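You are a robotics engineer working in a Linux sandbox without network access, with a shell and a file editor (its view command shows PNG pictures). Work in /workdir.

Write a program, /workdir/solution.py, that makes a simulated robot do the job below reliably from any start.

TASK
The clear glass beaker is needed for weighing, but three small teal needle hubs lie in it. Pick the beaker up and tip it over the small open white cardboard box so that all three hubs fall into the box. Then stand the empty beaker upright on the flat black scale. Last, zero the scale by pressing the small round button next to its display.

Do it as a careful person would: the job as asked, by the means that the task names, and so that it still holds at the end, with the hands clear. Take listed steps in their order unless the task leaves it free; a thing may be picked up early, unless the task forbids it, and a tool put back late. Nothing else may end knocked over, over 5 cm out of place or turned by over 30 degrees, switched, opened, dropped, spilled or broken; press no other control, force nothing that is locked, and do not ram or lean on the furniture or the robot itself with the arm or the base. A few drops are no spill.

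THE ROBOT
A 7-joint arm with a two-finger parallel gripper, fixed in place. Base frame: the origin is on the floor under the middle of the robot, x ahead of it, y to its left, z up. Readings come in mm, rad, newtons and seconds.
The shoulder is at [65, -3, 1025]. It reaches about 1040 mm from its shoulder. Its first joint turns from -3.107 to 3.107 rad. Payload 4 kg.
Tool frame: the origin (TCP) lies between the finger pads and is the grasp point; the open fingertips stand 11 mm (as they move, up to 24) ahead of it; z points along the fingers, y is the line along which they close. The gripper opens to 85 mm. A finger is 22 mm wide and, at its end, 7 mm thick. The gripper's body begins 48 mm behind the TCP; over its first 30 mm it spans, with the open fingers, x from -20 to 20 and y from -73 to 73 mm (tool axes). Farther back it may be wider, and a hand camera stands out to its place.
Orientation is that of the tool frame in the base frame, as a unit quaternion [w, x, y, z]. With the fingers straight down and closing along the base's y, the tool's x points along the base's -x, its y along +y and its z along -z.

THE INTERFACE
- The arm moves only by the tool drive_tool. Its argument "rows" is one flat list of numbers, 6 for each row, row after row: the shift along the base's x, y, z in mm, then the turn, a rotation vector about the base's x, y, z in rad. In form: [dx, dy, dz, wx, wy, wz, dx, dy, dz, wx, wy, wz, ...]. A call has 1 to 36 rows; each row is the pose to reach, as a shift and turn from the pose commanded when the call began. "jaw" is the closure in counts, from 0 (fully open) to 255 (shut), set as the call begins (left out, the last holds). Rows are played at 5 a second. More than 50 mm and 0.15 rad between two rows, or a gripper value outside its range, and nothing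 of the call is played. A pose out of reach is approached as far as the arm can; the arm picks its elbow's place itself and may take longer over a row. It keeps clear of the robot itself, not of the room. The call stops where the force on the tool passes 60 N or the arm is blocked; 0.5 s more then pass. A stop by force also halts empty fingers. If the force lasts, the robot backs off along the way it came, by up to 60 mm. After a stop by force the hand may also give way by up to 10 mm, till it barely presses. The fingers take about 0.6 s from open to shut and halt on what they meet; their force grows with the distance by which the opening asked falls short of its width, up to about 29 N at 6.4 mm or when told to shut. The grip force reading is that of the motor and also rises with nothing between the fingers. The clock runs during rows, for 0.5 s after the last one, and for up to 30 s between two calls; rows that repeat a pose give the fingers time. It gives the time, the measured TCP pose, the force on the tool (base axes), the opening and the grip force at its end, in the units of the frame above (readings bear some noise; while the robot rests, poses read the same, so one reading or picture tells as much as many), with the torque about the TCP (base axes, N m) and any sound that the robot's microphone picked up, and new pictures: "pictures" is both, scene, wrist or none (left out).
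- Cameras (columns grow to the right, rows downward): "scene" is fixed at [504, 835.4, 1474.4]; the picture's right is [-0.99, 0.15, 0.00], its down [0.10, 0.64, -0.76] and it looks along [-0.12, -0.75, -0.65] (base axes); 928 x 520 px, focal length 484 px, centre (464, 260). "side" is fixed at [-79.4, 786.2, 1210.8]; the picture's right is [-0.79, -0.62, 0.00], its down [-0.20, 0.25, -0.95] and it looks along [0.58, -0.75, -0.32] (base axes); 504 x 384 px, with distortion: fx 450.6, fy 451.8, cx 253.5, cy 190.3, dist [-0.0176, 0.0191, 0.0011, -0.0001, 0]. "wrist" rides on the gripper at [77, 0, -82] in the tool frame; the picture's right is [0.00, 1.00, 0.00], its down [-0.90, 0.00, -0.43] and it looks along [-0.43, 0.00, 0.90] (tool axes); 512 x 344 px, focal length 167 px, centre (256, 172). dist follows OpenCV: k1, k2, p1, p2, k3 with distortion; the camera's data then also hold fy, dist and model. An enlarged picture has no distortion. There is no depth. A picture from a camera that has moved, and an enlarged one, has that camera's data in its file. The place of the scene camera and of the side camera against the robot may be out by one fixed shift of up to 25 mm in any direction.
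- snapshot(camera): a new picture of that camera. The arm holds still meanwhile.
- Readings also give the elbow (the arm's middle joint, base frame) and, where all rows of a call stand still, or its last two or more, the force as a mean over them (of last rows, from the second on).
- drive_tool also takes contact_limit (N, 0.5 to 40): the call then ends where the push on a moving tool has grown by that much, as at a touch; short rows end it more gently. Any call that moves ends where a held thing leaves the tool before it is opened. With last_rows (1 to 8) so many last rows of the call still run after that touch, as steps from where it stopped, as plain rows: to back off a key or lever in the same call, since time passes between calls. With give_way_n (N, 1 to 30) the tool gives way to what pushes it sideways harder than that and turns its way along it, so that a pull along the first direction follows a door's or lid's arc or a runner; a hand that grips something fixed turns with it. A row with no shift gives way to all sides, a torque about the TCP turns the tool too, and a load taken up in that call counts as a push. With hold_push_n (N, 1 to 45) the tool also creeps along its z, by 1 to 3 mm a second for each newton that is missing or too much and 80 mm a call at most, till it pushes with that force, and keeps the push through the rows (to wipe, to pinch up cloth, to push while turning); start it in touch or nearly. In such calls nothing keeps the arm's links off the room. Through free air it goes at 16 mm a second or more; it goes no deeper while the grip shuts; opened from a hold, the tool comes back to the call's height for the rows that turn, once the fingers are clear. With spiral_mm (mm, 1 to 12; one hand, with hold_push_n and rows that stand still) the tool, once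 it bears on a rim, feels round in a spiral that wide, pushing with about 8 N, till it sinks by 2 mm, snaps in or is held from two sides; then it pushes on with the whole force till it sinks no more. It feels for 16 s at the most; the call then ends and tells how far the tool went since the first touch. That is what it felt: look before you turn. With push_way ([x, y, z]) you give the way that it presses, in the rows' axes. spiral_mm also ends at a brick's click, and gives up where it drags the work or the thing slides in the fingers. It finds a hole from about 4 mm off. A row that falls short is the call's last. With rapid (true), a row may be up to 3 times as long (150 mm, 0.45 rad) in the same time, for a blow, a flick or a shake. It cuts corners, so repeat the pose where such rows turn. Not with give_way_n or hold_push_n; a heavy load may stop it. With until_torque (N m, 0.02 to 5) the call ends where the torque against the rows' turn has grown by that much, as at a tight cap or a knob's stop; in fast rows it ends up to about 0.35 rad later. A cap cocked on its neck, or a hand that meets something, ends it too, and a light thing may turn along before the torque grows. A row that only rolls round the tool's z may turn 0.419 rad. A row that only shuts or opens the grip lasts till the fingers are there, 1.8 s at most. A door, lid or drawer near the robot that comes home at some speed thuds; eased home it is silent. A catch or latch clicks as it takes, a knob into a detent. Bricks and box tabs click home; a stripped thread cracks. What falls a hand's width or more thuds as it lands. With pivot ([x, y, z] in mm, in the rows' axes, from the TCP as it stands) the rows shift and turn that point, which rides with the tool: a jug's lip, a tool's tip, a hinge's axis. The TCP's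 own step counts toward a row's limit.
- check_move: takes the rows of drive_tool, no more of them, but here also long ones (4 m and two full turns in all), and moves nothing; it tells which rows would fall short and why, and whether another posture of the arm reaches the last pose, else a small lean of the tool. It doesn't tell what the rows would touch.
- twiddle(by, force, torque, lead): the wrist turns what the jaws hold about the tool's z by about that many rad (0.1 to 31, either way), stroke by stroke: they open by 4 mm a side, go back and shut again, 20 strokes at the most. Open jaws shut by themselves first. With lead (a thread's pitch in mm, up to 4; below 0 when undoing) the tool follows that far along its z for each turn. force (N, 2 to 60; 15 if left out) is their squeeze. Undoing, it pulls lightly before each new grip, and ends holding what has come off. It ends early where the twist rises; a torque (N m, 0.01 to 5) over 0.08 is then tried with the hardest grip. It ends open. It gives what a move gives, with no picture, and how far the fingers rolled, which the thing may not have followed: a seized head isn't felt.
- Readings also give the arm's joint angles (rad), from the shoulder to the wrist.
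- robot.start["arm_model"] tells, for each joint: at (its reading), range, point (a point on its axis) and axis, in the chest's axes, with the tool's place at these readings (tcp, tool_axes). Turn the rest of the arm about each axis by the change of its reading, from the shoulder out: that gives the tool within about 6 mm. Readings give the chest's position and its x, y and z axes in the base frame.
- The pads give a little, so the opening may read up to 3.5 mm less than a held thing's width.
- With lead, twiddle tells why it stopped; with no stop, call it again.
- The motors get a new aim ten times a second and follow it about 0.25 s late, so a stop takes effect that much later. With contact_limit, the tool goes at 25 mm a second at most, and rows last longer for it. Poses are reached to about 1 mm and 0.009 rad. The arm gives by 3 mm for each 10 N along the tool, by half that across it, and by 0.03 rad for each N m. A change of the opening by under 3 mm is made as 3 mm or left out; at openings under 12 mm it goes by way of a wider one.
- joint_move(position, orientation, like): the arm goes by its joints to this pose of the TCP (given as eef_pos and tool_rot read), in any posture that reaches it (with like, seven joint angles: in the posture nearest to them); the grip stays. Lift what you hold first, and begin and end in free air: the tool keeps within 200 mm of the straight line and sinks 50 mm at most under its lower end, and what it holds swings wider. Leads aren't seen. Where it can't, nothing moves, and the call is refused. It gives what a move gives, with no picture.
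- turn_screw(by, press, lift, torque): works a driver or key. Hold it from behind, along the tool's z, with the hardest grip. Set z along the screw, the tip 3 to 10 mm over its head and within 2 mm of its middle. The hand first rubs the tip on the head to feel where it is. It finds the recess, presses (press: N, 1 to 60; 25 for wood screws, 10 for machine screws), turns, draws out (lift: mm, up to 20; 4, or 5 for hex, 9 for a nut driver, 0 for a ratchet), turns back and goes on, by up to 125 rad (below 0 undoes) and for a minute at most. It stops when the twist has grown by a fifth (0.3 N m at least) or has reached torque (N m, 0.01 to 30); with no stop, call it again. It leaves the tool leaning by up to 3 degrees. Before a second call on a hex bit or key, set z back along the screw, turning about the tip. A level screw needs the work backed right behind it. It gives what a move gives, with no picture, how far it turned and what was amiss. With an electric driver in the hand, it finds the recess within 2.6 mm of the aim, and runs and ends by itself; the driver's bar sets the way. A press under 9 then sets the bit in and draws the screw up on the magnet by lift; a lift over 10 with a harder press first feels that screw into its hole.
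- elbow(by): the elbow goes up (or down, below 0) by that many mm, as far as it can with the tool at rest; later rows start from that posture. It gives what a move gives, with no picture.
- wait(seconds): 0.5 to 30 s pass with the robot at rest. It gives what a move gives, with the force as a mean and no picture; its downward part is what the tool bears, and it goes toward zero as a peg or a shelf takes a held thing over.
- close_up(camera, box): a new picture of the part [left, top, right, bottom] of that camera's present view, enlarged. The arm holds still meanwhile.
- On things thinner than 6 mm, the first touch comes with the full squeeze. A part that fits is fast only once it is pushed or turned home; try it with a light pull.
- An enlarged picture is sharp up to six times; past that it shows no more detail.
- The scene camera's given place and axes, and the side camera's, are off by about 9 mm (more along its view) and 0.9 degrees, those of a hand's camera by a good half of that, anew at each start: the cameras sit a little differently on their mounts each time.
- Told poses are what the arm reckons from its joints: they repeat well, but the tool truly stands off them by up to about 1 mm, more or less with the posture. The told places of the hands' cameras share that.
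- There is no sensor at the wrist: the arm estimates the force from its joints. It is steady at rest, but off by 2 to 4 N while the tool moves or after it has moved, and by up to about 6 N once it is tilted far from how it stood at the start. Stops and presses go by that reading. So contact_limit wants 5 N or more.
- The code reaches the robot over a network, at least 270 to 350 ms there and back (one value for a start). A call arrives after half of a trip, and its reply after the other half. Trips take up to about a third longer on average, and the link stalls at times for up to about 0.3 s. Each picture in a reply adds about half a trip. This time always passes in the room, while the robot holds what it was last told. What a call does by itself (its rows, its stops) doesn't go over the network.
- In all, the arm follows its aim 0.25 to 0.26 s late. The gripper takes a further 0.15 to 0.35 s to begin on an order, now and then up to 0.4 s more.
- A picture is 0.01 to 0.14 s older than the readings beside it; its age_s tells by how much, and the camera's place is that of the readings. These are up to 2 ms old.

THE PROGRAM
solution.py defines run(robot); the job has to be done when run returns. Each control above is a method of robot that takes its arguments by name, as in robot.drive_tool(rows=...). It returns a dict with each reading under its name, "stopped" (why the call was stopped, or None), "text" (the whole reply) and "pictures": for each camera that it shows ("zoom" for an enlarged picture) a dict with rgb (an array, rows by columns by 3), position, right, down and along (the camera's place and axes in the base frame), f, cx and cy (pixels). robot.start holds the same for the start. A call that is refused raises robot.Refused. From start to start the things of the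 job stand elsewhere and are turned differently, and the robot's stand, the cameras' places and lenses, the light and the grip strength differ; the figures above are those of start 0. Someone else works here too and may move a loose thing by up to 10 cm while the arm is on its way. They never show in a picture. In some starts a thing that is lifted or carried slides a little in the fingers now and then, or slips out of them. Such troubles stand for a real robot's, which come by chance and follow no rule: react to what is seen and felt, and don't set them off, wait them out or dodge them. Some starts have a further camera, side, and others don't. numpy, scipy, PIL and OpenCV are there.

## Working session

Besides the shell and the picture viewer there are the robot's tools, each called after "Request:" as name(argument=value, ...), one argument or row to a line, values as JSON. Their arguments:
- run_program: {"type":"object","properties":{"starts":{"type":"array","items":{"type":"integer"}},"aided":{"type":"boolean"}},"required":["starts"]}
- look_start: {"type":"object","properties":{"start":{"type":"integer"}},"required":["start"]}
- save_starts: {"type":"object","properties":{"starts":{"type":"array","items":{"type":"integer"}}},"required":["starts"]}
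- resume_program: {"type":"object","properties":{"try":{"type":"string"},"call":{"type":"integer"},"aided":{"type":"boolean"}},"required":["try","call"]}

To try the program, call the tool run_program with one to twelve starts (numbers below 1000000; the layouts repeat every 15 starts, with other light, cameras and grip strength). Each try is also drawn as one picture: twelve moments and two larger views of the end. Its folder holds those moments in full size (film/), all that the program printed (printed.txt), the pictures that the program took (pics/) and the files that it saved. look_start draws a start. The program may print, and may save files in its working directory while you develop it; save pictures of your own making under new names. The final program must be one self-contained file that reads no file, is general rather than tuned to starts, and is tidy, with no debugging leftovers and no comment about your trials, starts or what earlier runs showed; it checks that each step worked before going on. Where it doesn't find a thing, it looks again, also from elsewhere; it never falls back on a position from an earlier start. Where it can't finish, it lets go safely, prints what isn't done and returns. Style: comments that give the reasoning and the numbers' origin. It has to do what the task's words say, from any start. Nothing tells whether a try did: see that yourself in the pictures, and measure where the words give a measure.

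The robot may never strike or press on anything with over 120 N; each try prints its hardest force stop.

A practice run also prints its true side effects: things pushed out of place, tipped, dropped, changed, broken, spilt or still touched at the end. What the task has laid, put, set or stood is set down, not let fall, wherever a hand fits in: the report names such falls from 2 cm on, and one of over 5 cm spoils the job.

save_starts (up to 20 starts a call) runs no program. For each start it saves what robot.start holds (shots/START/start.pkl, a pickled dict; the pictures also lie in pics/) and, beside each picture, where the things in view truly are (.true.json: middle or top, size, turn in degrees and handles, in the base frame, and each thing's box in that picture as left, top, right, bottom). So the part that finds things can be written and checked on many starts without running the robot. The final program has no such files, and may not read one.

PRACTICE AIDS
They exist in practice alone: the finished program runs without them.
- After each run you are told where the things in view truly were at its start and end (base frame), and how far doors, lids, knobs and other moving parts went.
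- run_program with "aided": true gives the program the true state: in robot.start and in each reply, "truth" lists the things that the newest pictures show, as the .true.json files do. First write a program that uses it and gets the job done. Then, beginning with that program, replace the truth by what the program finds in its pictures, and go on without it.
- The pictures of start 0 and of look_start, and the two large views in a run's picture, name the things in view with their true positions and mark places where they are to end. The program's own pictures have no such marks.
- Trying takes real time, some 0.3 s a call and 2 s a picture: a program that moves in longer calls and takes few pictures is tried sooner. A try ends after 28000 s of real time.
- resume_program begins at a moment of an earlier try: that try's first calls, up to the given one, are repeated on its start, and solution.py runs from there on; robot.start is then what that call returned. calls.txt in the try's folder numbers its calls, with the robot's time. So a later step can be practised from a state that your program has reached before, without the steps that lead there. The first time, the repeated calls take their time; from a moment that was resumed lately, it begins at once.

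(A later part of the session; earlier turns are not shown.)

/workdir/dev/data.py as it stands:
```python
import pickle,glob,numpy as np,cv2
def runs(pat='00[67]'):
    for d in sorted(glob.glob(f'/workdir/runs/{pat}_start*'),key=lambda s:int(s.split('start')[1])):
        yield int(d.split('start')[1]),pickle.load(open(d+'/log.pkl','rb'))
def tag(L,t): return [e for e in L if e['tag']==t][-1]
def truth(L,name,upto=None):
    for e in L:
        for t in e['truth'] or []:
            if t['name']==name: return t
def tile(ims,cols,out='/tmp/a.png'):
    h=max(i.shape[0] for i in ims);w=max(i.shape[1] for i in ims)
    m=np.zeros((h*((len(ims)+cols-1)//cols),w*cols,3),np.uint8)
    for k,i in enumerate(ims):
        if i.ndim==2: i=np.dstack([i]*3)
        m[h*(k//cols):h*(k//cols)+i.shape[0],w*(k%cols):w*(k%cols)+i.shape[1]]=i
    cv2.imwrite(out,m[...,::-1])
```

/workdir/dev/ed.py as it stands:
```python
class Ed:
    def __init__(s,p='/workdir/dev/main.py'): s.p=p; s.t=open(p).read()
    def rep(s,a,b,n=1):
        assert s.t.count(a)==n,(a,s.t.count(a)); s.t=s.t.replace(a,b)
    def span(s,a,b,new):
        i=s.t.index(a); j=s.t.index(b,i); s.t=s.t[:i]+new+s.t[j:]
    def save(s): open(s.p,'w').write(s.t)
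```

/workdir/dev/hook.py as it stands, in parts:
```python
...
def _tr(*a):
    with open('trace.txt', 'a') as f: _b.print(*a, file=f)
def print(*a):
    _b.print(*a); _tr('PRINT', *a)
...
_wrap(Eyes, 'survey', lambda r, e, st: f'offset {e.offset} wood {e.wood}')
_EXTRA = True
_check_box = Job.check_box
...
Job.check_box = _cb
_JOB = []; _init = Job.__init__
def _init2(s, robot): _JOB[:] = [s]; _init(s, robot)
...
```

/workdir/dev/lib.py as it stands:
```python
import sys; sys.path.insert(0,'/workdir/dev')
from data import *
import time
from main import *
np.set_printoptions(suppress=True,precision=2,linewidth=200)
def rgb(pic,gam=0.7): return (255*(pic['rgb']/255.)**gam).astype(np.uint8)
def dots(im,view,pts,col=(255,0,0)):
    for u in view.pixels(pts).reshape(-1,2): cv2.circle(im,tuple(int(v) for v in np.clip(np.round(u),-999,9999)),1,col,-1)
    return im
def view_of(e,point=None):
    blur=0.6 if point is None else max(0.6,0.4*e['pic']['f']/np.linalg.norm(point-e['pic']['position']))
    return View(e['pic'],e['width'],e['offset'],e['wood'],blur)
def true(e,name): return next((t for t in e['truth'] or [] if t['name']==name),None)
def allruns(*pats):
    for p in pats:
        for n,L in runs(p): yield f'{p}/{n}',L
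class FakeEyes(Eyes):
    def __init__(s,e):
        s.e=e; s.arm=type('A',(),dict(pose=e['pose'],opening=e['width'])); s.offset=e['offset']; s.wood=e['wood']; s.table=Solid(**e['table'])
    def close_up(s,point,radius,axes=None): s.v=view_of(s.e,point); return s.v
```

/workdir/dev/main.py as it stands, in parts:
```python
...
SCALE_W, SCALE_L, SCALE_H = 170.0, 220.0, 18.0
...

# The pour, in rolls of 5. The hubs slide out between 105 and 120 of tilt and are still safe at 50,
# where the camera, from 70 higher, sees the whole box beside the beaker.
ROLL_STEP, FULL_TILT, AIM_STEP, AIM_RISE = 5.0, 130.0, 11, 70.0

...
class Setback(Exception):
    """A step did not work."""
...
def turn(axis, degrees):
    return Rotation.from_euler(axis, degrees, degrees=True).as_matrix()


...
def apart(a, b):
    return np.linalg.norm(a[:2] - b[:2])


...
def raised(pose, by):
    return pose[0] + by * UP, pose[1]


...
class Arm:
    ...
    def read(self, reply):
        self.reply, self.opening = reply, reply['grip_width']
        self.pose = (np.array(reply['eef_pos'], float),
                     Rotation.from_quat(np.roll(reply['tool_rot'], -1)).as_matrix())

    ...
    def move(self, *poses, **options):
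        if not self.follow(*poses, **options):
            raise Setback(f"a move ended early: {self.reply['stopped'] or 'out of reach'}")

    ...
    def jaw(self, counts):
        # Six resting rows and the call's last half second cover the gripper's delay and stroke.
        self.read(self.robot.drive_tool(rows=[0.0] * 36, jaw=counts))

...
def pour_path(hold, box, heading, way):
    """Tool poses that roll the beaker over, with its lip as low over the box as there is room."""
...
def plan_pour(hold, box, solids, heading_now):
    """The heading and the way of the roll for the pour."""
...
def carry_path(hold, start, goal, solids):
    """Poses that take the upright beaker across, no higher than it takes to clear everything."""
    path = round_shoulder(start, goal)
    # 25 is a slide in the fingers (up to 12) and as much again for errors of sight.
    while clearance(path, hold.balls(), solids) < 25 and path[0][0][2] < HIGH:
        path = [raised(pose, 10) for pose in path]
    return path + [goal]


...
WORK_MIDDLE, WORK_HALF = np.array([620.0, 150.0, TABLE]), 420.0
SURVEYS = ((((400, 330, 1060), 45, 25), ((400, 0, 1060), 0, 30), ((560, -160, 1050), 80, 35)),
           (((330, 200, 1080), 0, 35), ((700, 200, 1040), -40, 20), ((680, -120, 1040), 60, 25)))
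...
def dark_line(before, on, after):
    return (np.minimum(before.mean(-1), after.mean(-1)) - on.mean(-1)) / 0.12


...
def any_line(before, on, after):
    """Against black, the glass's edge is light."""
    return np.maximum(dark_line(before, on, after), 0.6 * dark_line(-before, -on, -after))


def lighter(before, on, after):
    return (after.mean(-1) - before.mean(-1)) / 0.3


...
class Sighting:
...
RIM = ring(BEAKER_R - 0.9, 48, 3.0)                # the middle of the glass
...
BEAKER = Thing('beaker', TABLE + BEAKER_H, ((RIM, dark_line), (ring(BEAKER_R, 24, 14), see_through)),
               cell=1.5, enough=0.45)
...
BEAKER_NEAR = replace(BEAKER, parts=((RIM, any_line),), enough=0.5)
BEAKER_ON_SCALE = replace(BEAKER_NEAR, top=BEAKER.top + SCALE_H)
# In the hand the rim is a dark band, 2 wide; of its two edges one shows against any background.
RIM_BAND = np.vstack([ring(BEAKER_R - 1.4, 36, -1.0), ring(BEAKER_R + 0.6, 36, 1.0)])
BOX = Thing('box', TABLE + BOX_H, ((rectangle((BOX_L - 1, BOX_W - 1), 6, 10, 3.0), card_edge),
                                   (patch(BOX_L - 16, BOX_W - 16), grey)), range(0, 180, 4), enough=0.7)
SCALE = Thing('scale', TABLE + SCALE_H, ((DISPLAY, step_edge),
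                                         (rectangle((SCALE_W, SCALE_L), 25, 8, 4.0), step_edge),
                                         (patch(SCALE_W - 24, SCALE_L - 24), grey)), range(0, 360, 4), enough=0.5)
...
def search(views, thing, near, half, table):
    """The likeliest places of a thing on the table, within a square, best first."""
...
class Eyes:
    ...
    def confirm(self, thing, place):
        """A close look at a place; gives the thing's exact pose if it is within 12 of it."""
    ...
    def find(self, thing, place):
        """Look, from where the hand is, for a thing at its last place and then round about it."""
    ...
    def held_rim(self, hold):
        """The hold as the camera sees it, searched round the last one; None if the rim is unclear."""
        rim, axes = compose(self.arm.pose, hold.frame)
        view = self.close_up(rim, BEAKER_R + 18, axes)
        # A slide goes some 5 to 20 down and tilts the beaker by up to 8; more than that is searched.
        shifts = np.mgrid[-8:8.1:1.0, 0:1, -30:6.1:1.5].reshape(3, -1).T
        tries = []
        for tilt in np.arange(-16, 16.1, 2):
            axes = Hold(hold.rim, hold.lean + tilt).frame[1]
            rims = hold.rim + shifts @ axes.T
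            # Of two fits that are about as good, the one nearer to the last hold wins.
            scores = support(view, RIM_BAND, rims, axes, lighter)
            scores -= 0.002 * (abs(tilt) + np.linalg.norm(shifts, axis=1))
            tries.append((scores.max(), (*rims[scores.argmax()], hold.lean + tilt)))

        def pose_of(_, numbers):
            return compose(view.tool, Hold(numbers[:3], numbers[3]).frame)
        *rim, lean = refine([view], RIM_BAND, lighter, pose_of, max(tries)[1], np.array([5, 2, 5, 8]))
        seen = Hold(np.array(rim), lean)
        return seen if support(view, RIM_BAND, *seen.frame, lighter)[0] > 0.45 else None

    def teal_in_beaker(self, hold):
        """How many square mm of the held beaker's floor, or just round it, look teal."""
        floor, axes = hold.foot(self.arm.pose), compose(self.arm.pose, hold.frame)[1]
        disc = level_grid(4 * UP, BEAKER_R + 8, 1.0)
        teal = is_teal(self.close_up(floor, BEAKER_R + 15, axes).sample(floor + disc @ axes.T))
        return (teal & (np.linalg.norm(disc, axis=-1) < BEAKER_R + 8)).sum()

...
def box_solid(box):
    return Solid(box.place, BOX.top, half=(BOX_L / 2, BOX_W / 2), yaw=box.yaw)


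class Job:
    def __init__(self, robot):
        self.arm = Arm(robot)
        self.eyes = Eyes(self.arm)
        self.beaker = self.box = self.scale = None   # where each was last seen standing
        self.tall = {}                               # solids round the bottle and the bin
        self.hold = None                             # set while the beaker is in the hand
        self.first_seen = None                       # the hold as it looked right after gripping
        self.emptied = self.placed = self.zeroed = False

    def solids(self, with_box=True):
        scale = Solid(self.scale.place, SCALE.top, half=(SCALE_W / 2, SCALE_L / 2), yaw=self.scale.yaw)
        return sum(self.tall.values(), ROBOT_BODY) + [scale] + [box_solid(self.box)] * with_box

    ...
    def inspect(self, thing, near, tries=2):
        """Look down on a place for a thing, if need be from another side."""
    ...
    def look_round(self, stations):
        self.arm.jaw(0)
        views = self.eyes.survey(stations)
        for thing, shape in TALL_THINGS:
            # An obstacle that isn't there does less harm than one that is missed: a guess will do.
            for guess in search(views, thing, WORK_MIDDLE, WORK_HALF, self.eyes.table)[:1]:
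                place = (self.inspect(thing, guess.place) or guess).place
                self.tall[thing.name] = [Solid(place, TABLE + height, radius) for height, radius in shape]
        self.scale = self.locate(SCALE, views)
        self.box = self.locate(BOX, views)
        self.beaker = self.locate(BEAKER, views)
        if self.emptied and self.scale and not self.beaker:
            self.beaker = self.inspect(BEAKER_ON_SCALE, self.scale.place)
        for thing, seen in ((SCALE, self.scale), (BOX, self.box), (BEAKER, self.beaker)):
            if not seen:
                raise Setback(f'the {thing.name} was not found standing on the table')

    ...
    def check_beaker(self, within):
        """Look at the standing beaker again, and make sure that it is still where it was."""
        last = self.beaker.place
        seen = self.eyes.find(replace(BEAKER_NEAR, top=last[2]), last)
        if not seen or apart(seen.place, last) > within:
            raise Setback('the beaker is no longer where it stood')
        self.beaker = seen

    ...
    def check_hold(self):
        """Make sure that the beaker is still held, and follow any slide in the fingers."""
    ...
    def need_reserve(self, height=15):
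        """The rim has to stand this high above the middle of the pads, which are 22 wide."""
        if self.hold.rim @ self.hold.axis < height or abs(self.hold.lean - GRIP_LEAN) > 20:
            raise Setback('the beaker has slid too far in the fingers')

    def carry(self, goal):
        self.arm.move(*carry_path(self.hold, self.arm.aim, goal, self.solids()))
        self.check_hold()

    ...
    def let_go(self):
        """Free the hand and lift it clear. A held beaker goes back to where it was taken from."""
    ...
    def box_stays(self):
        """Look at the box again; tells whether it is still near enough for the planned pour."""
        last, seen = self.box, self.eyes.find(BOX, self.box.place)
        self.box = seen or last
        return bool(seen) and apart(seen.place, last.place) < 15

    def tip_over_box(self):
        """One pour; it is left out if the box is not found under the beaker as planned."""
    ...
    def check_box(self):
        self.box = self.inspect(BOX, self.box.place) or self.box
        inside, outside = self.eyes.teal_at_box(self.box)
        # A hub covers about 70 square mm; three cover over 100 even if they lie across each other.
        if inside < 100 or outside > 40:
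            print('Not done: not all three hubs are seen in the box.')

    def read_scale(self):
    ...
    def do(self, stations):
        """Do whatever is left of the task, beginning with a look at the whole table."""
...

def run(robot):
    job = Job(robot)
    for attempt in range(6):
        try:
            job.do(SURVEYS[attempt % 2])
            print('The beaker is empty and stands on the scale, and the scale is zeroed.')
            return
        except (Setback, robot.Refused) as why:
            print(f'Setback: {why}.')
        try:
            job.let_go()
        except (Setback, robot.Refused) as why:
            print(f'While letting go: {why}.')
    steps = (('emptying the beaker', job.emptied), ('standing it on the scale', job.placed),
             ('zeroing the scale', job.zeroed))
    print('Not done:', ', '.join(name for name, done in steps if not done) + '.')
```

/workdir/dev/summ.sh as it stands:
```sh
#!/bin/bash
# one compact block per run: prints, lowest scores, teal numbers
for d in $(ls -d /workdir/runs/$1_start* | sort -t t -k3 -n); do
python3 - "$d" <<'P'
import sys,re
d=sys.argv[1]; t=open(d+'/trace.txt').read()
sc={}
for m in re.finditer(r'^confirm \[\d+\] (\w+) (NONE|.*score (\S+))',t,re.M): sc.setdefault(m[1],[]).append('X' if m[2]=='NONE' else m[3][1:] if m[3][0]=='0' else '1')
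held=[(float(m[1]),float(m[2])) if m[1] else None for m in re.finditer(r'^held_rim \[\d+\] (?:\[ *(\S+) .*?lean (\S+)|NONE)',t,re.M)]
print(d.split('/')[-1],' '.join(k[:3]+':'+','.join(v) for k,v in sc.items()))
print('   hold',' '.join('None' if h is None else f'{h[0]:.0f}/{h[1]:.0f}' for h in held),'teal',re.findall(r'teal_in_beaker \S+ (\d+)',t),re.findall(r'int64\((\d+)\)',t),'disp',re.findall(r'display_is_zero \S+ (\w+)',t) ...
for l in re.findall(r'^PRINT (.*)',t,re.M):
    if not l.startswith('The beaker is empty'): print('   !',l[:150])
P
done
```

```bash
cd /workdir; cat > /tmp/e.py <<'E'
import sys; sys.path.insert(0,'dev')
from ed import Ed
e=Ed()
e.rep('''# The pour, in rolls of 5. The hubs slide out between 105 and 120 of tilt and are still safe at 50,
# where the camera, from 70 higher, sees the whole box beside the beaker.
''','''# The pour, in rolls of 5. At a tilt of 130 the wall slopes by 40, more than plastic holds on glass.
# It is aimed at 55, where nothing can fall out yet and the camera, from 70 higher, sees the whole
# box beside the beaker.
''')
e.rep('''    # 25 is a slide in the fingers (up to 12) and as much again for errors of sight.
''','''    # 25 leaves room for errors of sight and for a slide by half a pad's width.
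''')
e.rep('''        # A slide goes some 5 to 20 down and tilts the beaker by up to 8; more than that is searched.
''','''        # Down to 30 and tilts of 16 are searched: by then the rim has come to the pads.
''')
e.rep('''    """Against black, the glass's edge is light."""
    return np.maximum(dark_line(before, on, after), 0.6 * dark_line(-before, -on, -after))


def lighter(before, on, after):
    return (after.mean(-1) - before.mean(-1)) / 0.3
''','''    """Against something dark, the glass's edge is light."""
    return np.maximum(dark_line(before, on, after), 0.6 * dark_line(-before, -on, -after))


def lighter(before, on, after):
    return (after.mean(-1) - before.mean(-1)) / 0.3


def rim_on_black(before, on, after):
    """A line, or the step down from the inner wall, which mirrors the table."""
    step = np.minimum(lighter(on, on, before), lighter(after, on, before))
    return np.maximum(any_line(before, on, after), step)
''')
e.rep('''BEAKER_ON_SCALE = replace(BEAKER_NEAR, top=BEAKER.top + SCALE_H)
''','''BEAKER_ON_SCALE = replace(BEAKER, top=BEAKER.top + SCALE_H, parts=((RIM, rim_on_black),), enough=0.55)
''')
e.rep('''            # An obstacle that isn't there does less harm than one that is missed: a guess will do.
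            for guess in search(views, thing, WORK_MIDDLE, WORK_HALF, self.eyes.table)[:1]:
                place = (self.inspect(thing, guess.place) or guess).place
''','''            # An obstacle that isn't there does less harm than one that is missed: a guess will do.
            # The close look does without the bin's slot, which the flap hides from above.
            for guess in search(views, thing, WORK_MIDDLE, WORK_HALF, self.eyes.table)[:1]:
                seen = self.inspect(replace(thing, parts=thing.parts[:2]), guess.place)
                place = (seen or guess).place
''')
e.rep('''            self.beaker = self.inspect(BEAKER_ON_SCALE, self.scale.place)
''','''            self.beaker = self.inspect(BEAKER_ON_SCALE, self.scale.place, tries=4)
''')
e.rep('''        seen = self.eyes.find(replace(BEAKER_NEAR, top=last[2]), last)
''','''        seen = self.eyes.find(BEAKER_ON_SCALE if last[2] > BEAKER.top else BEAKER_NEAR, last)
''')
e.rep('''        if inside < 100 or outside > 40:
            print('Not done: not all three hubs are seen in the box.')
''','''        self.hubs_in_box = inside >= 100 and outside <= 40
''')
e.rep('''        self.emptied = self.placed = self.zeroed = False
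''','''        self.emptied = self.hubs_in_box = self.placed = self.zeroed = False
''')
e.span('''def run(robot):''','''    print('Not done:', ', '.join(name for name, done in steps if not done) + '.')''','''def run(robot):
    job = Job(robot)
    for attempt in range(6):
        try:
            job.do(SURVEYS[attempt % 2])
            break
        except (Setback, robot.Refused) as why:
            print(f'Setback: {why}.')
        try:
            job.let_go()
        except (Setback, robot.Refused) as why:
            print(f'While letting go: {why}.')
    for step, done in (('empty the beaker', job.emptied),
                       ('get all three hubs into the box', job.hubs_in_box),
                       ('stand the beaker on the scale', job.placed),
                       ('zero the scale', job.zeroed)):
        print('Done:' if done else 'Not done:', step)
@@''')
e.rep('''@@    print('Not done:', ', '.join(name for name, done in steps if not done) + '.')
''','')
e.save()
h=Ed('/workdir/dev/hook.py')
h.span('_EXTRA = True','_JOB = []','''_TEST = None
def _once(name, before=None, after=None):
    f = getattr(Job, name); used = []
    def _g(s, *a, **k):
        first = not used; used.append(1)
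        if first and before: before(s)
        r = f(s, *a, **k)
        if first and after: after(s)
        return r
    setattr(Job, name, _g)
def _shift(what, by):
    def _f(s):
        t = getattr(s, what); v = by(s) if callable(by) else np.array([*by, 0.0])
        setattr(s, what, Sighting(t.place + v, t.yaw, t.score)); _tr('FAKE', what, v)
    return _f
if _TEST == 'beaker+box':
    _once('pick_up', before=_shift('beaker', (55, -45))); _once('empty_beaker', before=_shift('box', (-45, -50)))
if _TEST == 'scale':
    _once('stand_on_scale', before=_shift('scale', lambda s: turn('z', s.scale.yaw) @ (36.0, 25, 0)))
if _TEST == 'slip':
    _once('check_hold', before=lambda s: (s.arm.jaw(0), s.arm.jaw(0)))
''')
h.save()
E
python3 /tmp/e.py; tail -22 dev/main.py; awk 'length>104{print FILENAME": "FNR": "length}' dev/main.py
sed -i "s/if not l.startswith('The beaker is empty')/if not l.startswith('Done')/" dev/summ.sh
sed "s/^_TEST = None/_TEST = 'beaker+box'/" dev/hook.py | cat dev/main.py - > solution.py; python3 -c "import solution"
```

```text
            self.stand_on_scale()
        self.check_box()
        self.zero_scale()


def run(robot):
    job = Job(robot)
    for attempt in range(6):
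        try:
            job.do(SURVEYS[attempt % 2])
            break
        except (Setback, robot.Refused) as why:
            print(f'Setback: {why}.')
        try:
            job.let_go()
        except (Setback, robot.Refused) as why:
            print(f'While letting go: {why}.')
    for step, done in (('empty the beaker', job.emptied),
                       ('get all three hubs into the box', job.hubs_in_box),
                       ('stand the beaker on the scale', job.placed),
                       ('zero the scale', job.zeroed)):
        print('Done:' if done else 'Not done:', step)
dev/main.py: 563: 105
dev/main.py: 566: 106
dev/main.py: 615: 114
dev/main.py: 618: 108
dev/main.py: 640: 107
dev/main.py: 674: 105
dev/main.py: 675: 106
dev/main.py: 690: 107
dev/main.py: 691: 106
dev/main.py: 803: 122
dev/main.py: 827: 109
dev/main.py: 855: 108
dev/main.py: 884: 106
dev/main.py: 954: 105
dev/main.py: 973: 111
dev/main.py: 1004: 117
```

Request:
run_program(
  starts=[2,7,13],
  aided=true,
)

```text
start 2: the program ran to its end; ended at 423 s after 168 calls; force stops 0; side effects: none; picture: runs/011_start2/film.png
truly, at the start (base frame, mm): lab beaker middle [534.0, -81.0, 797.0], turned -120.0 degrees; needle box middle [789.0, -5.0, 779.0], turned -85.0 degrees; kitchen scale pan top [515.0, 428.0, 768.0], turned 0.0 degrees; kitchen scale tare button middle [570.0, 324.0, 769.0], slid to -0.0 (shut 0.0, open 2.0)
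truly, at the end (base frame, mm): lab beaker middle [517.0, 431.0, 815.0], turned -46.0 degrees; needle box middle [789.0, -5.0, 779.0], turned -85.0 degrees; kitchen scale pan top [515.0, 428.0, 768.0], turned 0.0 degrees; kitchen scale tare button middle [570.0, 324.0, 769.0], slid to -0.0 (shut 0.0, open 2.0); alcohol bottle cap middle [600.0, 250.0, 893.0], turned 10.0 degrees; alcohol bottle middle [600.0, 250.0, 824.0], turned 10.0 degrees; kitchen scale middle [515.0, 410.0, 759.0], turned 0.0 degrees; sharps bin flap middle [736.0, 328.0, 898.0], turned to 150.0 degrees (shut 0.0, open 150.0); sharps bin middle [750.0, 290.0, 817.0], turned 20.0 degrees
truly, parts that move: kitchen scale tare button slides from 0 (shut) to 2 (open) mm: -0 at the start, -0 to 0.9 on the way, -0 at the end; sharps bin flap turns from 0 (shut) to 150 (open) degrees: 150 at the start, 150 to 150 on the way, 150 at the end
Setback: the beaker is no longer where it stood.
Setback: the beaker could not be emptied over the box.
Done: empty the beaker
Done: get all three hubs into the box
Done: stand the beaker on the scale
Done: zero the scale

start 7: the program ran to its end; ended at 406 s after 170 calls; force stops 0; side effects: none; picture: runs/011_start7/film.png
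truly, at the start (base frame, mm): lab beaker middle [485.0, -144.0, 797.0], turned 151.0 degrees; needle box middle [665.0, -63.0, 779.0], turned 162.0 degrees; kitchen scale pan top [465.0, 378.0, 768.0], turned 0.0 degrees; kitchen scale tare button middle [520.0, 274.0, 769.0], slid to -0.0 (shut 0.0, open 2.0); alcohol bottle cap middle [550.0, 200.0, 893.0], turned 10.0 degrees; alcohol bottle middle [550.0, 200.0, 824.0], turned 10.0 degrees
truly, at the end (base frame, mm): lab beaker middle [466.0, 381.0, 815.0], turned -33.0 degrees; needle box middle [665.0, -63.0, 779.0], turned 163.0 degrees; kitchen scale pan top [465.0, 378.0, 768.0], turned 0.0 degrees; kitchen scale tare button middle [520.0, 274.0, 769.0], slid to -0.0 (shut 0.0, open 2.0); alcohol bottle cap middle [550.0, 200.0, 893.0], turned 10.0 degrees; alcohol bottle middle [550.0, 200.0, 824.0], turned 10.0 degrees; kitchen scale middle [465.0, 360.0, 759.0], turned 0.0 degrees; sharps bin flap middle [686.0, 278.0, 898.0], turned to 150.0 degrees (shut 0.0, open 150.0); sharps bin middle [700.0, 240.0, 817.0], turned 20.0 degrees
truly, parts that move: kitchen scale tare button slides from 0 (shut) to 2 (open) mm: -0 at the start, -0 to 1.2 on the way, -0 at the end; sharps bin flap turns from 0 (shut) to 150 (open) degrees: 150 at the start, 150 to 150 on the way, 150 at the end
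Setback: the beaker is no longer where it stood.
Setback: the beaker could not be emptied over the box.
Done: empty the beaker
Done: get all three hubs into the box
Done: stand the beaker on the scale
Done: zero the scale

start 13: the program ran to its end; ended at 418 s after 170 calls; force stops 0; side effects: none; picture: runs/011_start13/film.png
truly, at the start (base frame, mm): lab beaker middle [483.0, -138.0, 797.0], turned 170.0 degrees; needle box middle [688.0, -156.0, 779.0], turned 92.0 degrees; kitchen scale pan top [465.0, 378.0, 768.0], turned 0.0 degrees; kitchen scale tare button middle [520.0, 274.0, 769.0], slid to -0.0 (shut 0.0, open 2.0); alcohol bottle cap middle [550.0, 200.0, 893.0], turned 10.0 degrees; alcohol bottle middle [550.0, 200.0, 824.0], turned 10.0 degrees
truly, at the end (base frame, mm): lab beaker middle [468.0, 381.0, 815.0], turned -120.0 degrees; needle box middle [688.0, -156.0, 779.0], turned 92.0 degrees; kitchen scale pan top [465.0, 378.0, 768.0], turned 0.0 degrees; kitchen scale tare button middle [520.0, 274.0, 769.0], slid to -0.0 (shut 0.0, open 2.0); alcohol bottle cap middle [550.0, 200.0, 893.0], turned 10.0 degrees; alcohol bottle middle [550.0, 200.0, 824.0], turned 10.0 degrees; kitchen scale middle [465.0, 360.0, 759.0], turned 0.0 degrees; sharps bin flap middle [686.0, 278.0, 898.0], turned to 150.0 degrees (shut 0.0, open 150.0); sharps bin middle [700.0, 240.0, 817.0], turned 20.0 degrees
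truly, parts that move: kitchen scale tare button slides from 0 (shut) to 2 (open) mm: -0 at the start, -0 to 1.4 on the way, -0 at the end; sharps bin flap turns from 0 (shut) to 150 (open) degrees: 150 at the start, 150 to 150 on the way, 150 at the end
Setback: the beaker is no longer where it stood.
Setback: the beaker could not be emptied over the box.
Done: empty the beaker
Done: get all three hubs into the box
Done: stand the beaker on the scale
Done: zero the scale
```

```bash
cd /workdir; for s in 2 7; do awk '/FAKE box/{f=1} f{print} /could not be emptied/{if(f) exit}' runs/011_start$s/trace.txt | cut -c1-170; echo; done; cat > /tmp/t1.py <<'E'
exec(open('dev/lib.py').read())
ims=[]
for n,L in list(runs('011'))[:3]:
    ex=[e for e in L if 'box_stays' in e['tag']][:4]
    for e in ex: ims.append(cv2.resize(rgb(e['pic']),(400,269)))
tile(ims,4)
E
python3 /tmp/t1.py
```

```text
FAKE box [-45. -50.   0.]
  60 drive_tool empty_beaker/tip_over_box/carry [715. -91. 948.] [-0.9, -0.1, -1.0] 69.7 177.0  
held_rim [29] [34.7 -0.3 -5.6] lean 71.2 true centre in tool [-9.  -0.3  9.7] tilt 0
  62 drive_tool empty_beaker/tip_over_box [ 717. -109.  938.] [-1.4, 0.5, -0.7] 69.7 181.0  
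held_rim [30] [34.7 -0.1 -4.9] lean 67.2 true centre in tool [-10.1  -1.1   9.7] tilt 51
    search box 12 []
confirm [31] box NONE at [744.9 -53.7 808. ]
    search box 120.0 [([790.0, -6.0], 0.69), ([775.0, -159.0], 0.62), ([862.0, -159.0], 0.6), ([688.0, -156.0], 0.38)]
    search box 12 [([790.0, -6.0], 0.67)]
confirm [33] box NONE at [789.9  -5.7 808. ]
    search box 12 [([766.0, -159.0], 0.63)]
confirm [34] box NONE at [ 774.9 -158.7  808. ]
  68 drive_tool empty_beaker/tip_over_box [716. -90. 948.] [-0.8, 0.8, -1.5] 69.7 187.7  
  69 drive_tool empty_beaker/tip_over_box/carry [768. -12. 948.] [-0.5, 0.0, -2.3] 69.7 192.1  
held_rim [35] [34.9 -0.  -5.2] lean 68.2 true centre in tool [-9.3 -0.2 10. ] tilt 1
  71 drive_tool empty_beaker/tip_over_box [786.  -8. 938.] [-0.6, 1.3, -0.5] 69.7 196.1  
held_rim [36] [35.   0.1 -5.2] lean 68.1 true centre in tool [-8.1 -1.5  9.8] tilt 51
    search box 12 []
confirm [37] box NONE at [744.9 -53.7 808. ]
    search box 120.0 [([841.0, 66.0], 0.53), ([823.0, -159.0], 0.5), ([778.0, 3.0], 0.46), ([742.0, -159.0], 0.41)]
    search box 12 [([841.0, 66.0], 0.57)]
confirm [39] box NONE at [840.9  66.3 808. ]
    search box 12 [([835.0, -159.0], 0.53)]
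confirm [40] box NONE at [ 822.9 -158.7  808. ]
  77 drive_tool empty_beaker/tip_over_box [767. -12. 949.] [0.1, 0.2, -0.7] 69.7 203.0  
  78 drive_tool empty_beaker/tip_over_box/carry [768. -12. 949.] [0.1, -0.1, -0.4] 69.7 207.8  
held_rim [41] [34.9 -0.  -5.1] lean 68.1 true centre in tool [-9. -1. 10.] tilt 1
  80 drive_tool empty_beaker/tip_over_box [786.  -8. 938.] [0.4, 0.4, -0.8] 69.7 212.1  
held_rim [42] [35.   0.  -5.2] lean 68.1 true centre in tool [-8.2 -1.   9.7] tilt 51
    search box 12 []
confirm [43] box NONE at [744.9 -53.7 808. ]
    search box 120.0 [([793.0, -159.0], 0.51), ([781.0, 6.0], 0.49), ([862.0, -159.0], 0.49), ([841.0, 66.0], 0.47)]
    search box 12 [([793.0, -159.0], 0.56)]
confirm [45] box NONE at [ 792.9 -158.7  808. ]
    search box 12 [([775.0, 6.0], 0.46)]
confirm [46] box NONE at [780.9   6.3 808. ]
  86 drive_tool empty_beaker/tip_over_box [768. -12. 949.] [0.6, 0.1, -1.5] 69.7 219.2  
PRINT Setback: the beaker could not be emptied over the box.

FAKE box [-45. -50.   0.]
  62 drive_tool empty_beaker/tip_over_box/carry [659. -84. 949.] [0.2, -3.9, -2.6] 69.2 170.6  
held_rim [30] [33.3 -0.2 -3.9] lean 67.1 true centre in tool [-9.3 -0.8 11.9] tilt 0
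  64 drive_tool empty_beaker/tip_over_box [678. -85. 939.] [-1.0, -3.1, -3.6] 69.2 174.4  
held_rim [31] [33.8 -0.  -3.9] lean 65.8 true centre in tool [-8.2 -1.2 11.4] tilt 51
    search box 12 []
confirm [32] box NONE at [ 621.8 -113.5  808. ]
    search box 120.0 [([691.0, -209.0], 0.41), ([652.0, -50.0], 0.35), ([565.0, -209.0], 0.33), ([718.0, -149.0], 0.21)]
    search box 12 [([691.0, -209.0], 0.5)]
confirm [34] box NONE at [ 690.8 -209.5  808. ]
    search box 12 [([652.0, -47.0], 0.33)]
confirm [35] box NONE at [651.8 -50.5 808. ]
  70 drive_tool empty_beaker/tip_over_box [659. -84. 948.] [-0.8, -2.4, -4.4] 69.2 180.4  
  71 drive_tool empty_beaker/tip_over_box/carry [659. -84. 948.] [-0.5, -2.6, -4.3] 69.2 185.0  
held_rim [36] [33.4 -0.2 -4. ] lean 67.1 true centre in tool [-8.8 -1.3 11.9] tilt 0
  73 drive_tool empty_beaker/tip_over_box [677. -85. 940.] [0.1, -3.1, -2.3] 69.2 188.9  
held_rim [37] [33.8 -0.  -3.9] lean 65.8 true centre in tool [-9.1 -1.  11.1] tilt 51
    search box 12 []
confirm [38] box NONE at [ 621.8 -113.5  808. ]
    search box 120.0 [([691.0, -209.0], 0.4), ([652.0, -47.0], 0.34), ([589.0, -209.0], 0.32), ([670.0, -149.0], 0.19)]
    search box 12 [([691.0, -209.0], 0.54)]
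confirm [40] box NONE at [ 690.8 -209.5  808. ]
    search box 12 [([652.0, -47.0], 0.34)]
confirm [41] box NONE at [651.8 -47.5 808. ]
  79 drive_tool empty_beaker/tip_over_box [659. -84. 948.] [-0.4, -3.7, -1.8] 69.2 195.2  
  80 drive_tool empty_beaker/tip_over_box/carry [659. -84. 948.] [-0.2, -3.5, -1.8] 69.2 199.8  
held_rim [42] [33.3 -0.2 -4. ] lean 67.1 true centre in tool [-9.3 -1.3 10.8] tilt 0
  82 drive_tool empty_beaker/tip_over_box [678. -86. 940.] [-0.3, -3.8, -3.7] 69.2 203.5  
held_rim [43] [33.8 -0.  -3.9] lean 65.7 true centre in tool [-9.4 -1.2 10.3] tilt 51
    search box 12 []
confirm [44] box NONE at [ 621.8 -113.5  808. ]
    search box 120.0 [([691.0, -209.0], 0.41), ([664.0, -62.0], 0.34), ([619.0, -209.0], 0.33), ([553.0, -209.0], 0.26)]
    search box 12 [([691.0, -209.0], 0.5)]
confirm [46] box NONE at [ 690.8 -209.5  808. ]
    search box 12 [([667.0, -65.0], 0.34)]
confirm [47] box NONE at [663.8 -62.5 808. ]
  88 drive_tool empty_beaker/tip_over_box [659. -84. 948.] [0.2, -2.8, -3.4] 69.2 209.6  
PRINT Setback: the beaker could not be emptied over the box.
```

View /tmp/a.png

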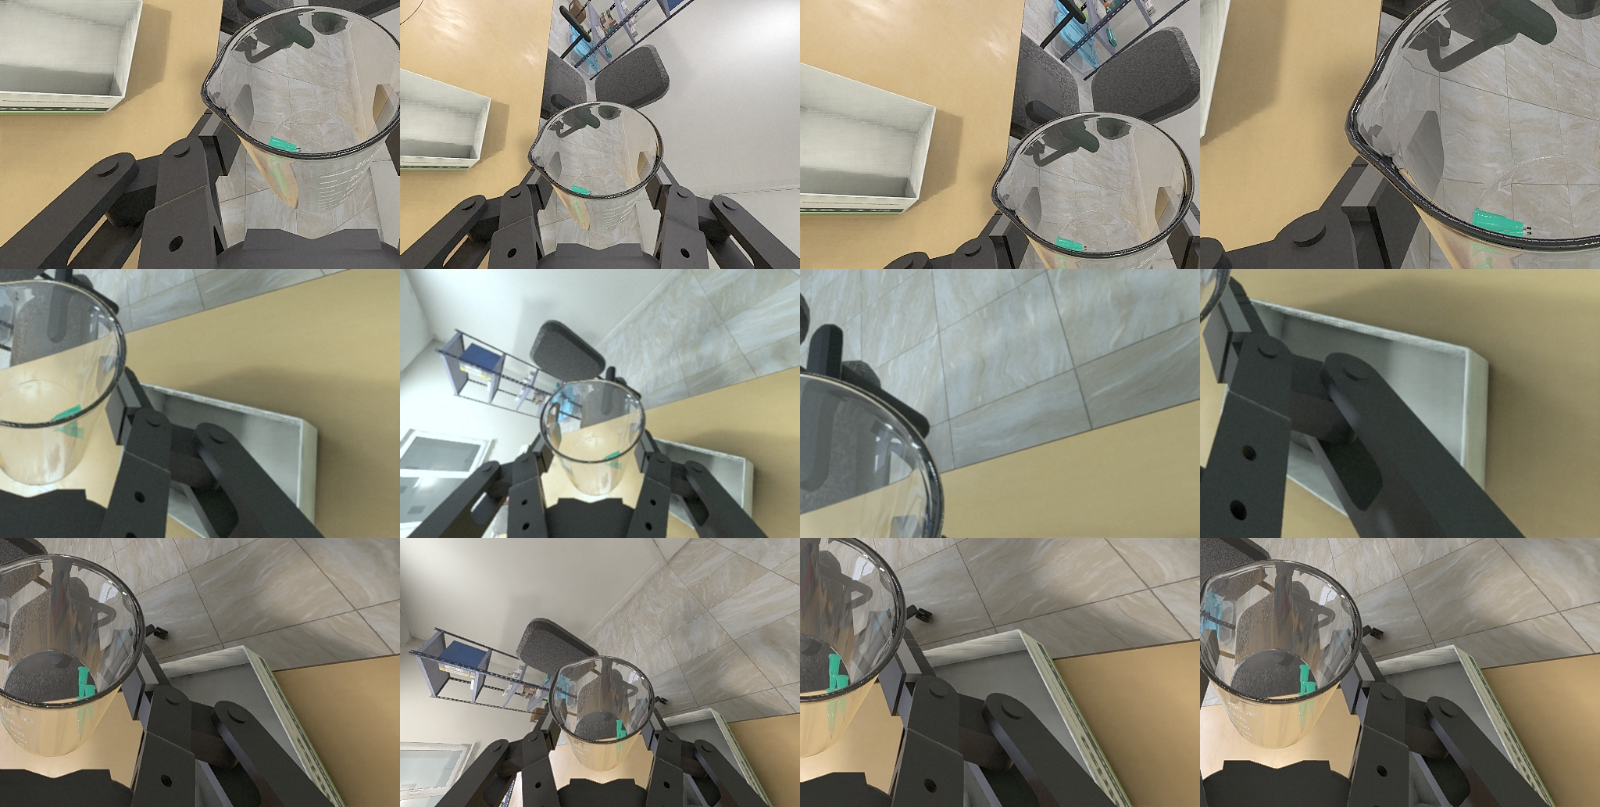

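```bash
cd /workdir; cat > /tmp/e.py <<'E'
import sys; sys.path.insert(0,'dev')
from ed import Ed
e=Ed()
e.rep('''        self.hold = None                             # set while the beaker is in the hand
''','''        self.doubted = []                            # places where a slanting look missed a thing
        self.hold = None                             # set while the beaker is in the hand
''')
e.rep('''    # Handling the beaker

''','''    def doubt(self, thing, last):
        """A slanting look has missed a thing, so it has to be looked for from above.

        If that was done already and found it in this same place, the clearer view is believed.
        """
        if not any(apart(last.place, place) < 8 for place in self.doubted):
            self.doubted.append(last.place)
            raise Setback(f'the {thing.name} is not seen where it stood')
        return last

    # Handling the beaker

''')
e.span('''        last = self.beaker.place
        seen = self.eyes.find(BEAKER_ON_SCALE if''','''    def reach_for_beaker''','''        last = self.beaker.place
        seen = self.eyes.confirm(BEAKER_ON_SCALE if last[2] > BEAKER.top else BEAKER_NEAR, last)
        still_there = seen and apart(seen.place, last) <= within
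        self.beaker = seen if still_there else self.doubt(BEAKER, self.beaker)

''')
e.span('''    def box_stays(self):''','''    def empty_beaker''','''    def tip_over_box(self):
        self.need_reserve()
        box = box_solid(self.box)
        plan = plan_pour(self.hold, box, self.solids(with_box=False), self.arm.heading)
        aiming = [raised(pose, AIM_RISE) for pose in pour_path(self.hold, box, *plan)[:AIM_STEP + 1]]
        self.carry(aiming[0])
        self.arm.move(*aiming)
        self.check_hold()
        self.box = self.eyes.confirm(BOX, self.box.place) or self.doubt(BOX, self.box)
        before = self.eyes.teal_in_beaker(self.hold)
        path = pour_path(self.hold, box_solid(self.box), *plan)[AIM_STEP:]
        self.arm.move(path[0])
        # From this close only a part of the box shows: enough to see that it is still there.
        if not self.eyes.confirm(replace(BOX, enough=0.55), self.box.place):
            self.doubt(BOX, self.box)
        # Slowly (14 a second), so that the hubs drop from the lip and are not flung.
        self.arm.move(*path, swing=0.05)
        self.arm.read(self.arm.robot.wait(seconds=1.0))
        self.arm.move(*path[::-1])
        self.arm.move(aiming[-1])
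        self.check_hold()
        # One hub left would be a third of the teal seen before.
        self.emptied = self.eyes.teal_in_beaker(self.hold) < max(0.12 * before, 15)
        self.arm.move(*aiming[::-1])

''')
e.rep('''            raise Setback('the scale is not under the beaker')
''','''            self.doubt(SCALE, self.scale)
''')
e.save()
E
python3 /tmp/e.py
sed "s/^_TEST = None/_TEST = 'beaker+box'/" dev/hook.py | cat dev/main.py - > solution.py; python3 -c "import solution"; for r in 008 009 010 011; do dev/summ.sh $r | grep -o "bea:[^ ]*\|box:[^ ]*" | paste - - ; done
```

```text
box:1,1,.87,.65,1	bea:.82,.87,.73,.62,.68,.72
box:.99,.98,.96,1	bea:.78,.80,.67,.48,.61
box:1,.93,.71,.99	bea:.77,.78,.64,.63,.76
box:1,1,.99,1,.90,.62,.99	bea:.78,.89,X,X,X,.81,.83,X,X,X,.74,.89,X,X,X,.80,.89,.46,.46,.63
box:1,.92,.70,1,1,1	bea:.86,.75,.53,.47,.70,.79,.56,.52,.82,.83,.55,.55,.62
box:1,1,.77,.65,.99	bea:.71,.72,.59,.75,.63,.71,.59,.75,.62
box:1,.88,.75,1	bea:.65,.85,.67,.71,.77
box:1,.90,.82,1	bea:.81,.87,.70,.68,.70
box:1,.89,.64,1	bea:.79,.91,.76,.82,.76,X,X,X,.50
box:1,.91,.76,1	bea:.93,.87,.72,.63,.80,X,.52,X,.52
box:1,.93,.74,1	bea:.94,.88,.79,.76,.88,X,.55,X,.55
box:1,.95,.91,1	bea:.74,.88,.84,.67,.69,X,X,X,.58
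box:1,.93,.78,1	bea:.86,.88,.79,.86,.69,X,.59,X,.55
box:1,.91,.73,1	bea:.71,.86,.85,.73,.80,X,X,X,.53
box:.97,.98,X,X,X,X,X,X,X,X,X,.98,.75,.61,1	bea:.77,X,.89,.70,.92,.90,.92,.76,.90,.87,.88,.90
box:1,1,X,X,X,X,X,X,X,X,X,1,.97,.88,1	bea:.78,X,.87,.79,.89,.88,.80,.79,.92,.76,.79,.83
box:1,1,X,X,X,X,X,X,X,X,X,1,.94,.87,1	bea:.75,X,.92,.63,.86,.91,.89,.51,.83,.80,.86,.86
```

Request:
run_program(
  starts=[3,12],
  aided=true,
)

```text
start 3: the program ran to its end; ended at 386 s after 147 calls; force stops 0; side effects: none; picture: runs/012_start3/film.png
truly, at the start (base frame, mm): lab beaker middle [577.0, -69.0, 797.0], turned -69.0 degrees; needle box middle [547.0, 64.0, 779.0], turned -120.0 degrees; kitchen scale pan top [465.0, 428.0, 768.0], turned 0.0 degrees; kitchen scale tare button middle [520.0, 324.0, 769.0], slid to -0.0 (shut 0.0, open 2.0)
truly, at the end (base frame, mm): lab beaker middle [468.0, 430.0, 815.0], turned -70.0 degrees; needle box middle [547.0, 64.0, 779.0], turned -120.0 degrees; kitchen scale pan top [465.0, 428.0, 768.0], turned 0.0 degrees; kitchen scale tare button middle [520.0, 324.0, 769.0], slid to -0.0 (shut 0.0, open 2.0); alcohol bottle cap middle [550.0, 250.0, 893.0], turned 10.0 degrees; alcohol bottle middle [550.0, 250.0, 824.0], turned 10.0 degrees; kitchen scale middle [465.0, 410.0, 759.0], turned 0.0 degrees; sharps bin flap middle [686.0, 328.0, 898.0], turned to 150.0 degrees (shut 0.0, open 150.0); sharps bin middle [700.0, 290.0, 817.0], turned 20.0 degrees
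truly, parts that move: kitchen scale tare button slides from 0 (shut) to 2 (open) mm: -0 at the start, -0 to 1.2 on the way, -0 at the end; sharps bin flap turns from 0 (shut) to 150 (open) degrees: 150 at the start, 150 to 150 on the way, 150 at the end
Setback: the beaker is not seen where it stood.
Setback: the box is not seen where it stood.
Done: empty the beaker
Done: get all three hubs into the box
Done: stand the beaker on the scale
Done: zero the scale

start 12: the program ran to its end; ended at 398 s after 147 calls; force stops 0; side effects: none; picture: runs/012_start12/film.png
truly, at the start (base frame, mm): lab beaker middle [473.0, -168.0, 797.0], turned -97.0 degrees; needle box middle [629.0, -138.0, 779.0], turned -171.0 degrees; kitchen scale pan top [465.0, 378.0, 768.0], turned 0.0 degrees; kitchen scale tare button middle [520.0, 274.0, 769.0], slid to -0.0 (shut 0.0, open 2.0); alcohol bottle cap middle [550.0, 200.0, 893.0], turned 10.0 degrees; alcohol bottle middle [550.0, 200.0, 824.0], turned 10.0 degrees; sharps bin flap middle [686.0, 278.0, 898.0], turned to 150.0 degrees (shut 0.0, open 150.0); kitchen scale middle [465.0, 360.0, 759.0], turned 0.0 degrees; sharps bin middle [700.0, 240.0, 817.0], turned 20.0 degrees
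truly, at the end (base frame, mm): lab beaker middle [463.0, 376.0, 815.0], turned 84.0 degrees; needle box middle [629.0, -138.0, 779.0], turned -171.0 degrees; kitchen scale pan top [465.0, 378.0, 768.0], turned 0.0 degrees; kitchen scale tare button middle [520.0, 274.0, 769.0], slid to -0.0 (shut 0.0, open 2.0); alcohol bottle cap middle [550.0, 200.0, 893.0], turned 10.0 degrees; alcohol bottle middle [550.0, 200.0, 824.0], turned 10.0 degrees; kitchen scale middle [465.0, 360.0, 759.0], turned 0.0 degrees; sharps bin flap middle [686.0, 278.0, 898.0], turned to 150.0 degrees (shut 0.0, open 150.0); sharps bin middle [700.0, 240.0, 817.0], turned 20.0 degrees
truly, parts that move: kitchen scale tare button slides from 0 (shut) to 2 (open) mm: -0 at the start, -0 to 1 on the way, -0 at the end; sharps bin flap turns from 0 (shut) to 150 (open) degrees: 150 at the start, 150 to 150 on the way, 150 at the end
Setback: the beaker is not seen where it stood.
Setback: the box is not seen where it stood.
Done: empty the beaker
Done: get all three hubs into the box
Done: stand the beaker on the scale
Done: zero the scale
```

```bash
cd /workdir; sed "s/^_TEST = None/_TEST = 'both'/; s/if _TEST == 'scale'/if _TEST == 'both'/; s/if _TEST == 'slip'/if _TEST == 'both'/" dev/hook.py | cat dev/main.py - > solution.py; python3 -c "import solution"
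```

```text
(no output)
```

Request:
run_program(
  starts=[5,6,10],
  aided=true,
)

```text
start 5: the program ran to its end; ended at 432 s after 185 calls; force stops 0; side effects: none; picture: runs/013_start5/film.png
truly, at the start (base frame, mm): lab beaker middle [600.0, 65.0, 797.0], turned 86.0 degrees; needle box middle [723.0, 42.0, 779.0], turned 41.0 degrees; kitchen scale pan top [515.0, 428.0, 768.0], turned 0.0 degrees; kitchen scale tare button middle [570.0, 324.0, 769.0], slid to -0.0 (shut 0.0, open 2.0)
truly, at the end (base frame, mm): lab beaker middle [521.0, 426.0, 815.0], turned 140.0 degrees; needle box middle [723.0, 42.0, 779.0], turned 41.0 degrees; kitchen scale pan top [515.0, 428.0, 768.0], turned 0.0 degrees; kitchen scale tare button middle [570.0, 324.0, 769.0], slid to -0.0 (shut 0.0, open 2.0); alcohol bottle cap middle [600.0, 250.0, 893.0], turned 10.0 degrees; alcohol bottle middle [600.0, 250.0, 824.0], turned 10.0 degrees; kitchen scale middle [515.0, 410.0, 759.0], turned 0.0 degrees; sharps bin flap middle [736.0, 328.0, 898.0], turned to 150.0 degrees (shut 0.0, open 150.0); sharps bin middle [750.0, 290.0, 817.0], turned 20.0 degrees
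truly, parts that move: kitchen scale tare button slides from 0 (shut) to 2 (open) mm: -0 at the start, -0 to 1.4 on the way, -0 at the end; sharps bin flap turns from 0 (shut) to 150 (open) degrees: 150 at the start, 150 to 150 on the way, 150 at the end
Setback: the beaker has slipped out of the fingers.
Setback: the beaker does not stand on the middle of the pan.
Done: empty the beaker
Done: get all three hubs into the box
Done: stand the beaker on the scale
Done: zero the scale

start 6: the program ran to its end; ended at 472 s after 195 calls; force stops 0; side effects: none; picture: runs/013_start6/film.png
truly, at the start (base frame, mm): lab beaker middle [498.0, -2.0, 797.0], turned 29.0 degrees; needle box middle [831.0, -11.0, 779.0], turned 151.0 degrees; kitchen scale pan top [465.0, 478.0, 768.0], turned 0.0 degrees; kitchen scale tare button middle [520.0, 374.0, 769.0], slid to -0.0 (shut 0.0, open 2.0); alcohol bottle cap middle [550.0, 300.0, 893.0], turned 10.0 degrees
truly, at the end (base frame, mm): lab beaker middle [466.0, 479.0, 815.0], turned 98.0 degrees; needle box middle [831.0, -11.0, 779.0], turned 151.0 degrees; kitchen scale pan top [465.0, 478.0, 768.0], turned 0.0 degrees; kitchen scale tare button middle [520.0, 374.0, 769.0], slid to -0.0 (shut 0.0, open 2.0); alcohol bottle cap middle [550.0, 300.0, 893.0], turned 10.0 degrees; alcohol bottle middle [550.0, 300.0, 824.0], turned 10.0 degrees; kitchen scale middle [465.0, 460.0, 759.0], turned 0.0 degrees; sharps bin flap middle [686.0, 378.0, 898.0], turned to 150.0 degrees (shut 0.0, open 150.0); sharps bin middle [700.0, 340.0, 817.0], turned 20.0 degrees
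truly, parts that move: kitchen scale tare button slides from 0 (shut) to 2 (open) mm: -0 at the start, -0 to 1.4 on the way, -0 at the end; sharps bin flap turns from 0 (shut) to 150 (open) degrees: 150 at the start, 150 to 150 on the way, 150 at the end
Setback: the beaker has slipped out of the fingers.
Setback: the beaker does not stand on the middle of the pan.
Done: empty the beaker
Done: get all three hubs into the box
Done: stand the beaker on the scale
Done: zero the scale

start 10: the program ran to its end; ended at 445 s after 185 calls; force stops 0; side effects: none; picture: runs/013_start10/film.png
truly, at the start (base frame, mm): lab beaker middle [431.0, 10.0, 797.0], turned -152.0 degrees; needle box middle [708.0, -10.0, 779.0], turned -84.0 degrees; kitchen scale pan top [465.0, 478.0, 768.0], turned 0.0 degrees; kitchen scale tare button middle [520.0, 374.0, 769.0], slid to -0.0 (shut 0.0, open 2.0); alcohol bottle cap middle [550.0, 300.0, 893.0], turned 10.0 degrees; alcohol bottle middle [550.0, 300.0, 824.0], turned 10.0 degrees; sharps bin flap middle [686.0, 378.0, 898.0], turned to 150.0 degrees (shut 0.0, open 150.0); sharps bin middle [700.0, 340.0, 817.0], turned 20.0 degrees
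truly, at the end (base frame, mm): lab beaker middle [467.0, 480.0, 815.0], turned -83.0 degrees; needle box middle [708.0, -10.0, 779.0], turned -84.0 degrees; kitchen scale pan top [465.0, 478.0, 768.0], turned 0.0 degrees; kitchen scale tare button middle [520.0, 374.0, 769.0], slid to -0.0 (shut 0.0, open 2.0); alcohol bottle cap middle [550.0, 300.0, 893.0], turned 10.0 degrees; alcohol bottle middle [550.0, 300.0, 824.0], turned 10.0 degrees; kitchen scale middle [465.0, 460.0, 759.0], turned 0.0 degrees; sharps bin flap middle [686.0, 378.0, 898.0], turned to 150.0 degrees (shut 0.0, open 150.0); sharps bin middle [700.0, 340.0, 817.0], turned 20.0 degrees
truly, parts that move: kitchen scale tare button slides from 0 (shut) to 2 (open) mm: -0 at the start, -0 to 1.4 on the way, -0 at the end; sharps bin flap turns from 0 (shut) to 150 (open) degrees: 150 at the start, 150 to 150 on the way, 150 at the end
Setback: the beaker has slipped out of the fingers.
Setback: the beaker does not stand on the middle of the pan.
Done: empty the beaker
Done: get all three hubs into the box
Done: stand the beaker on the scale
Done: zero the scale
```

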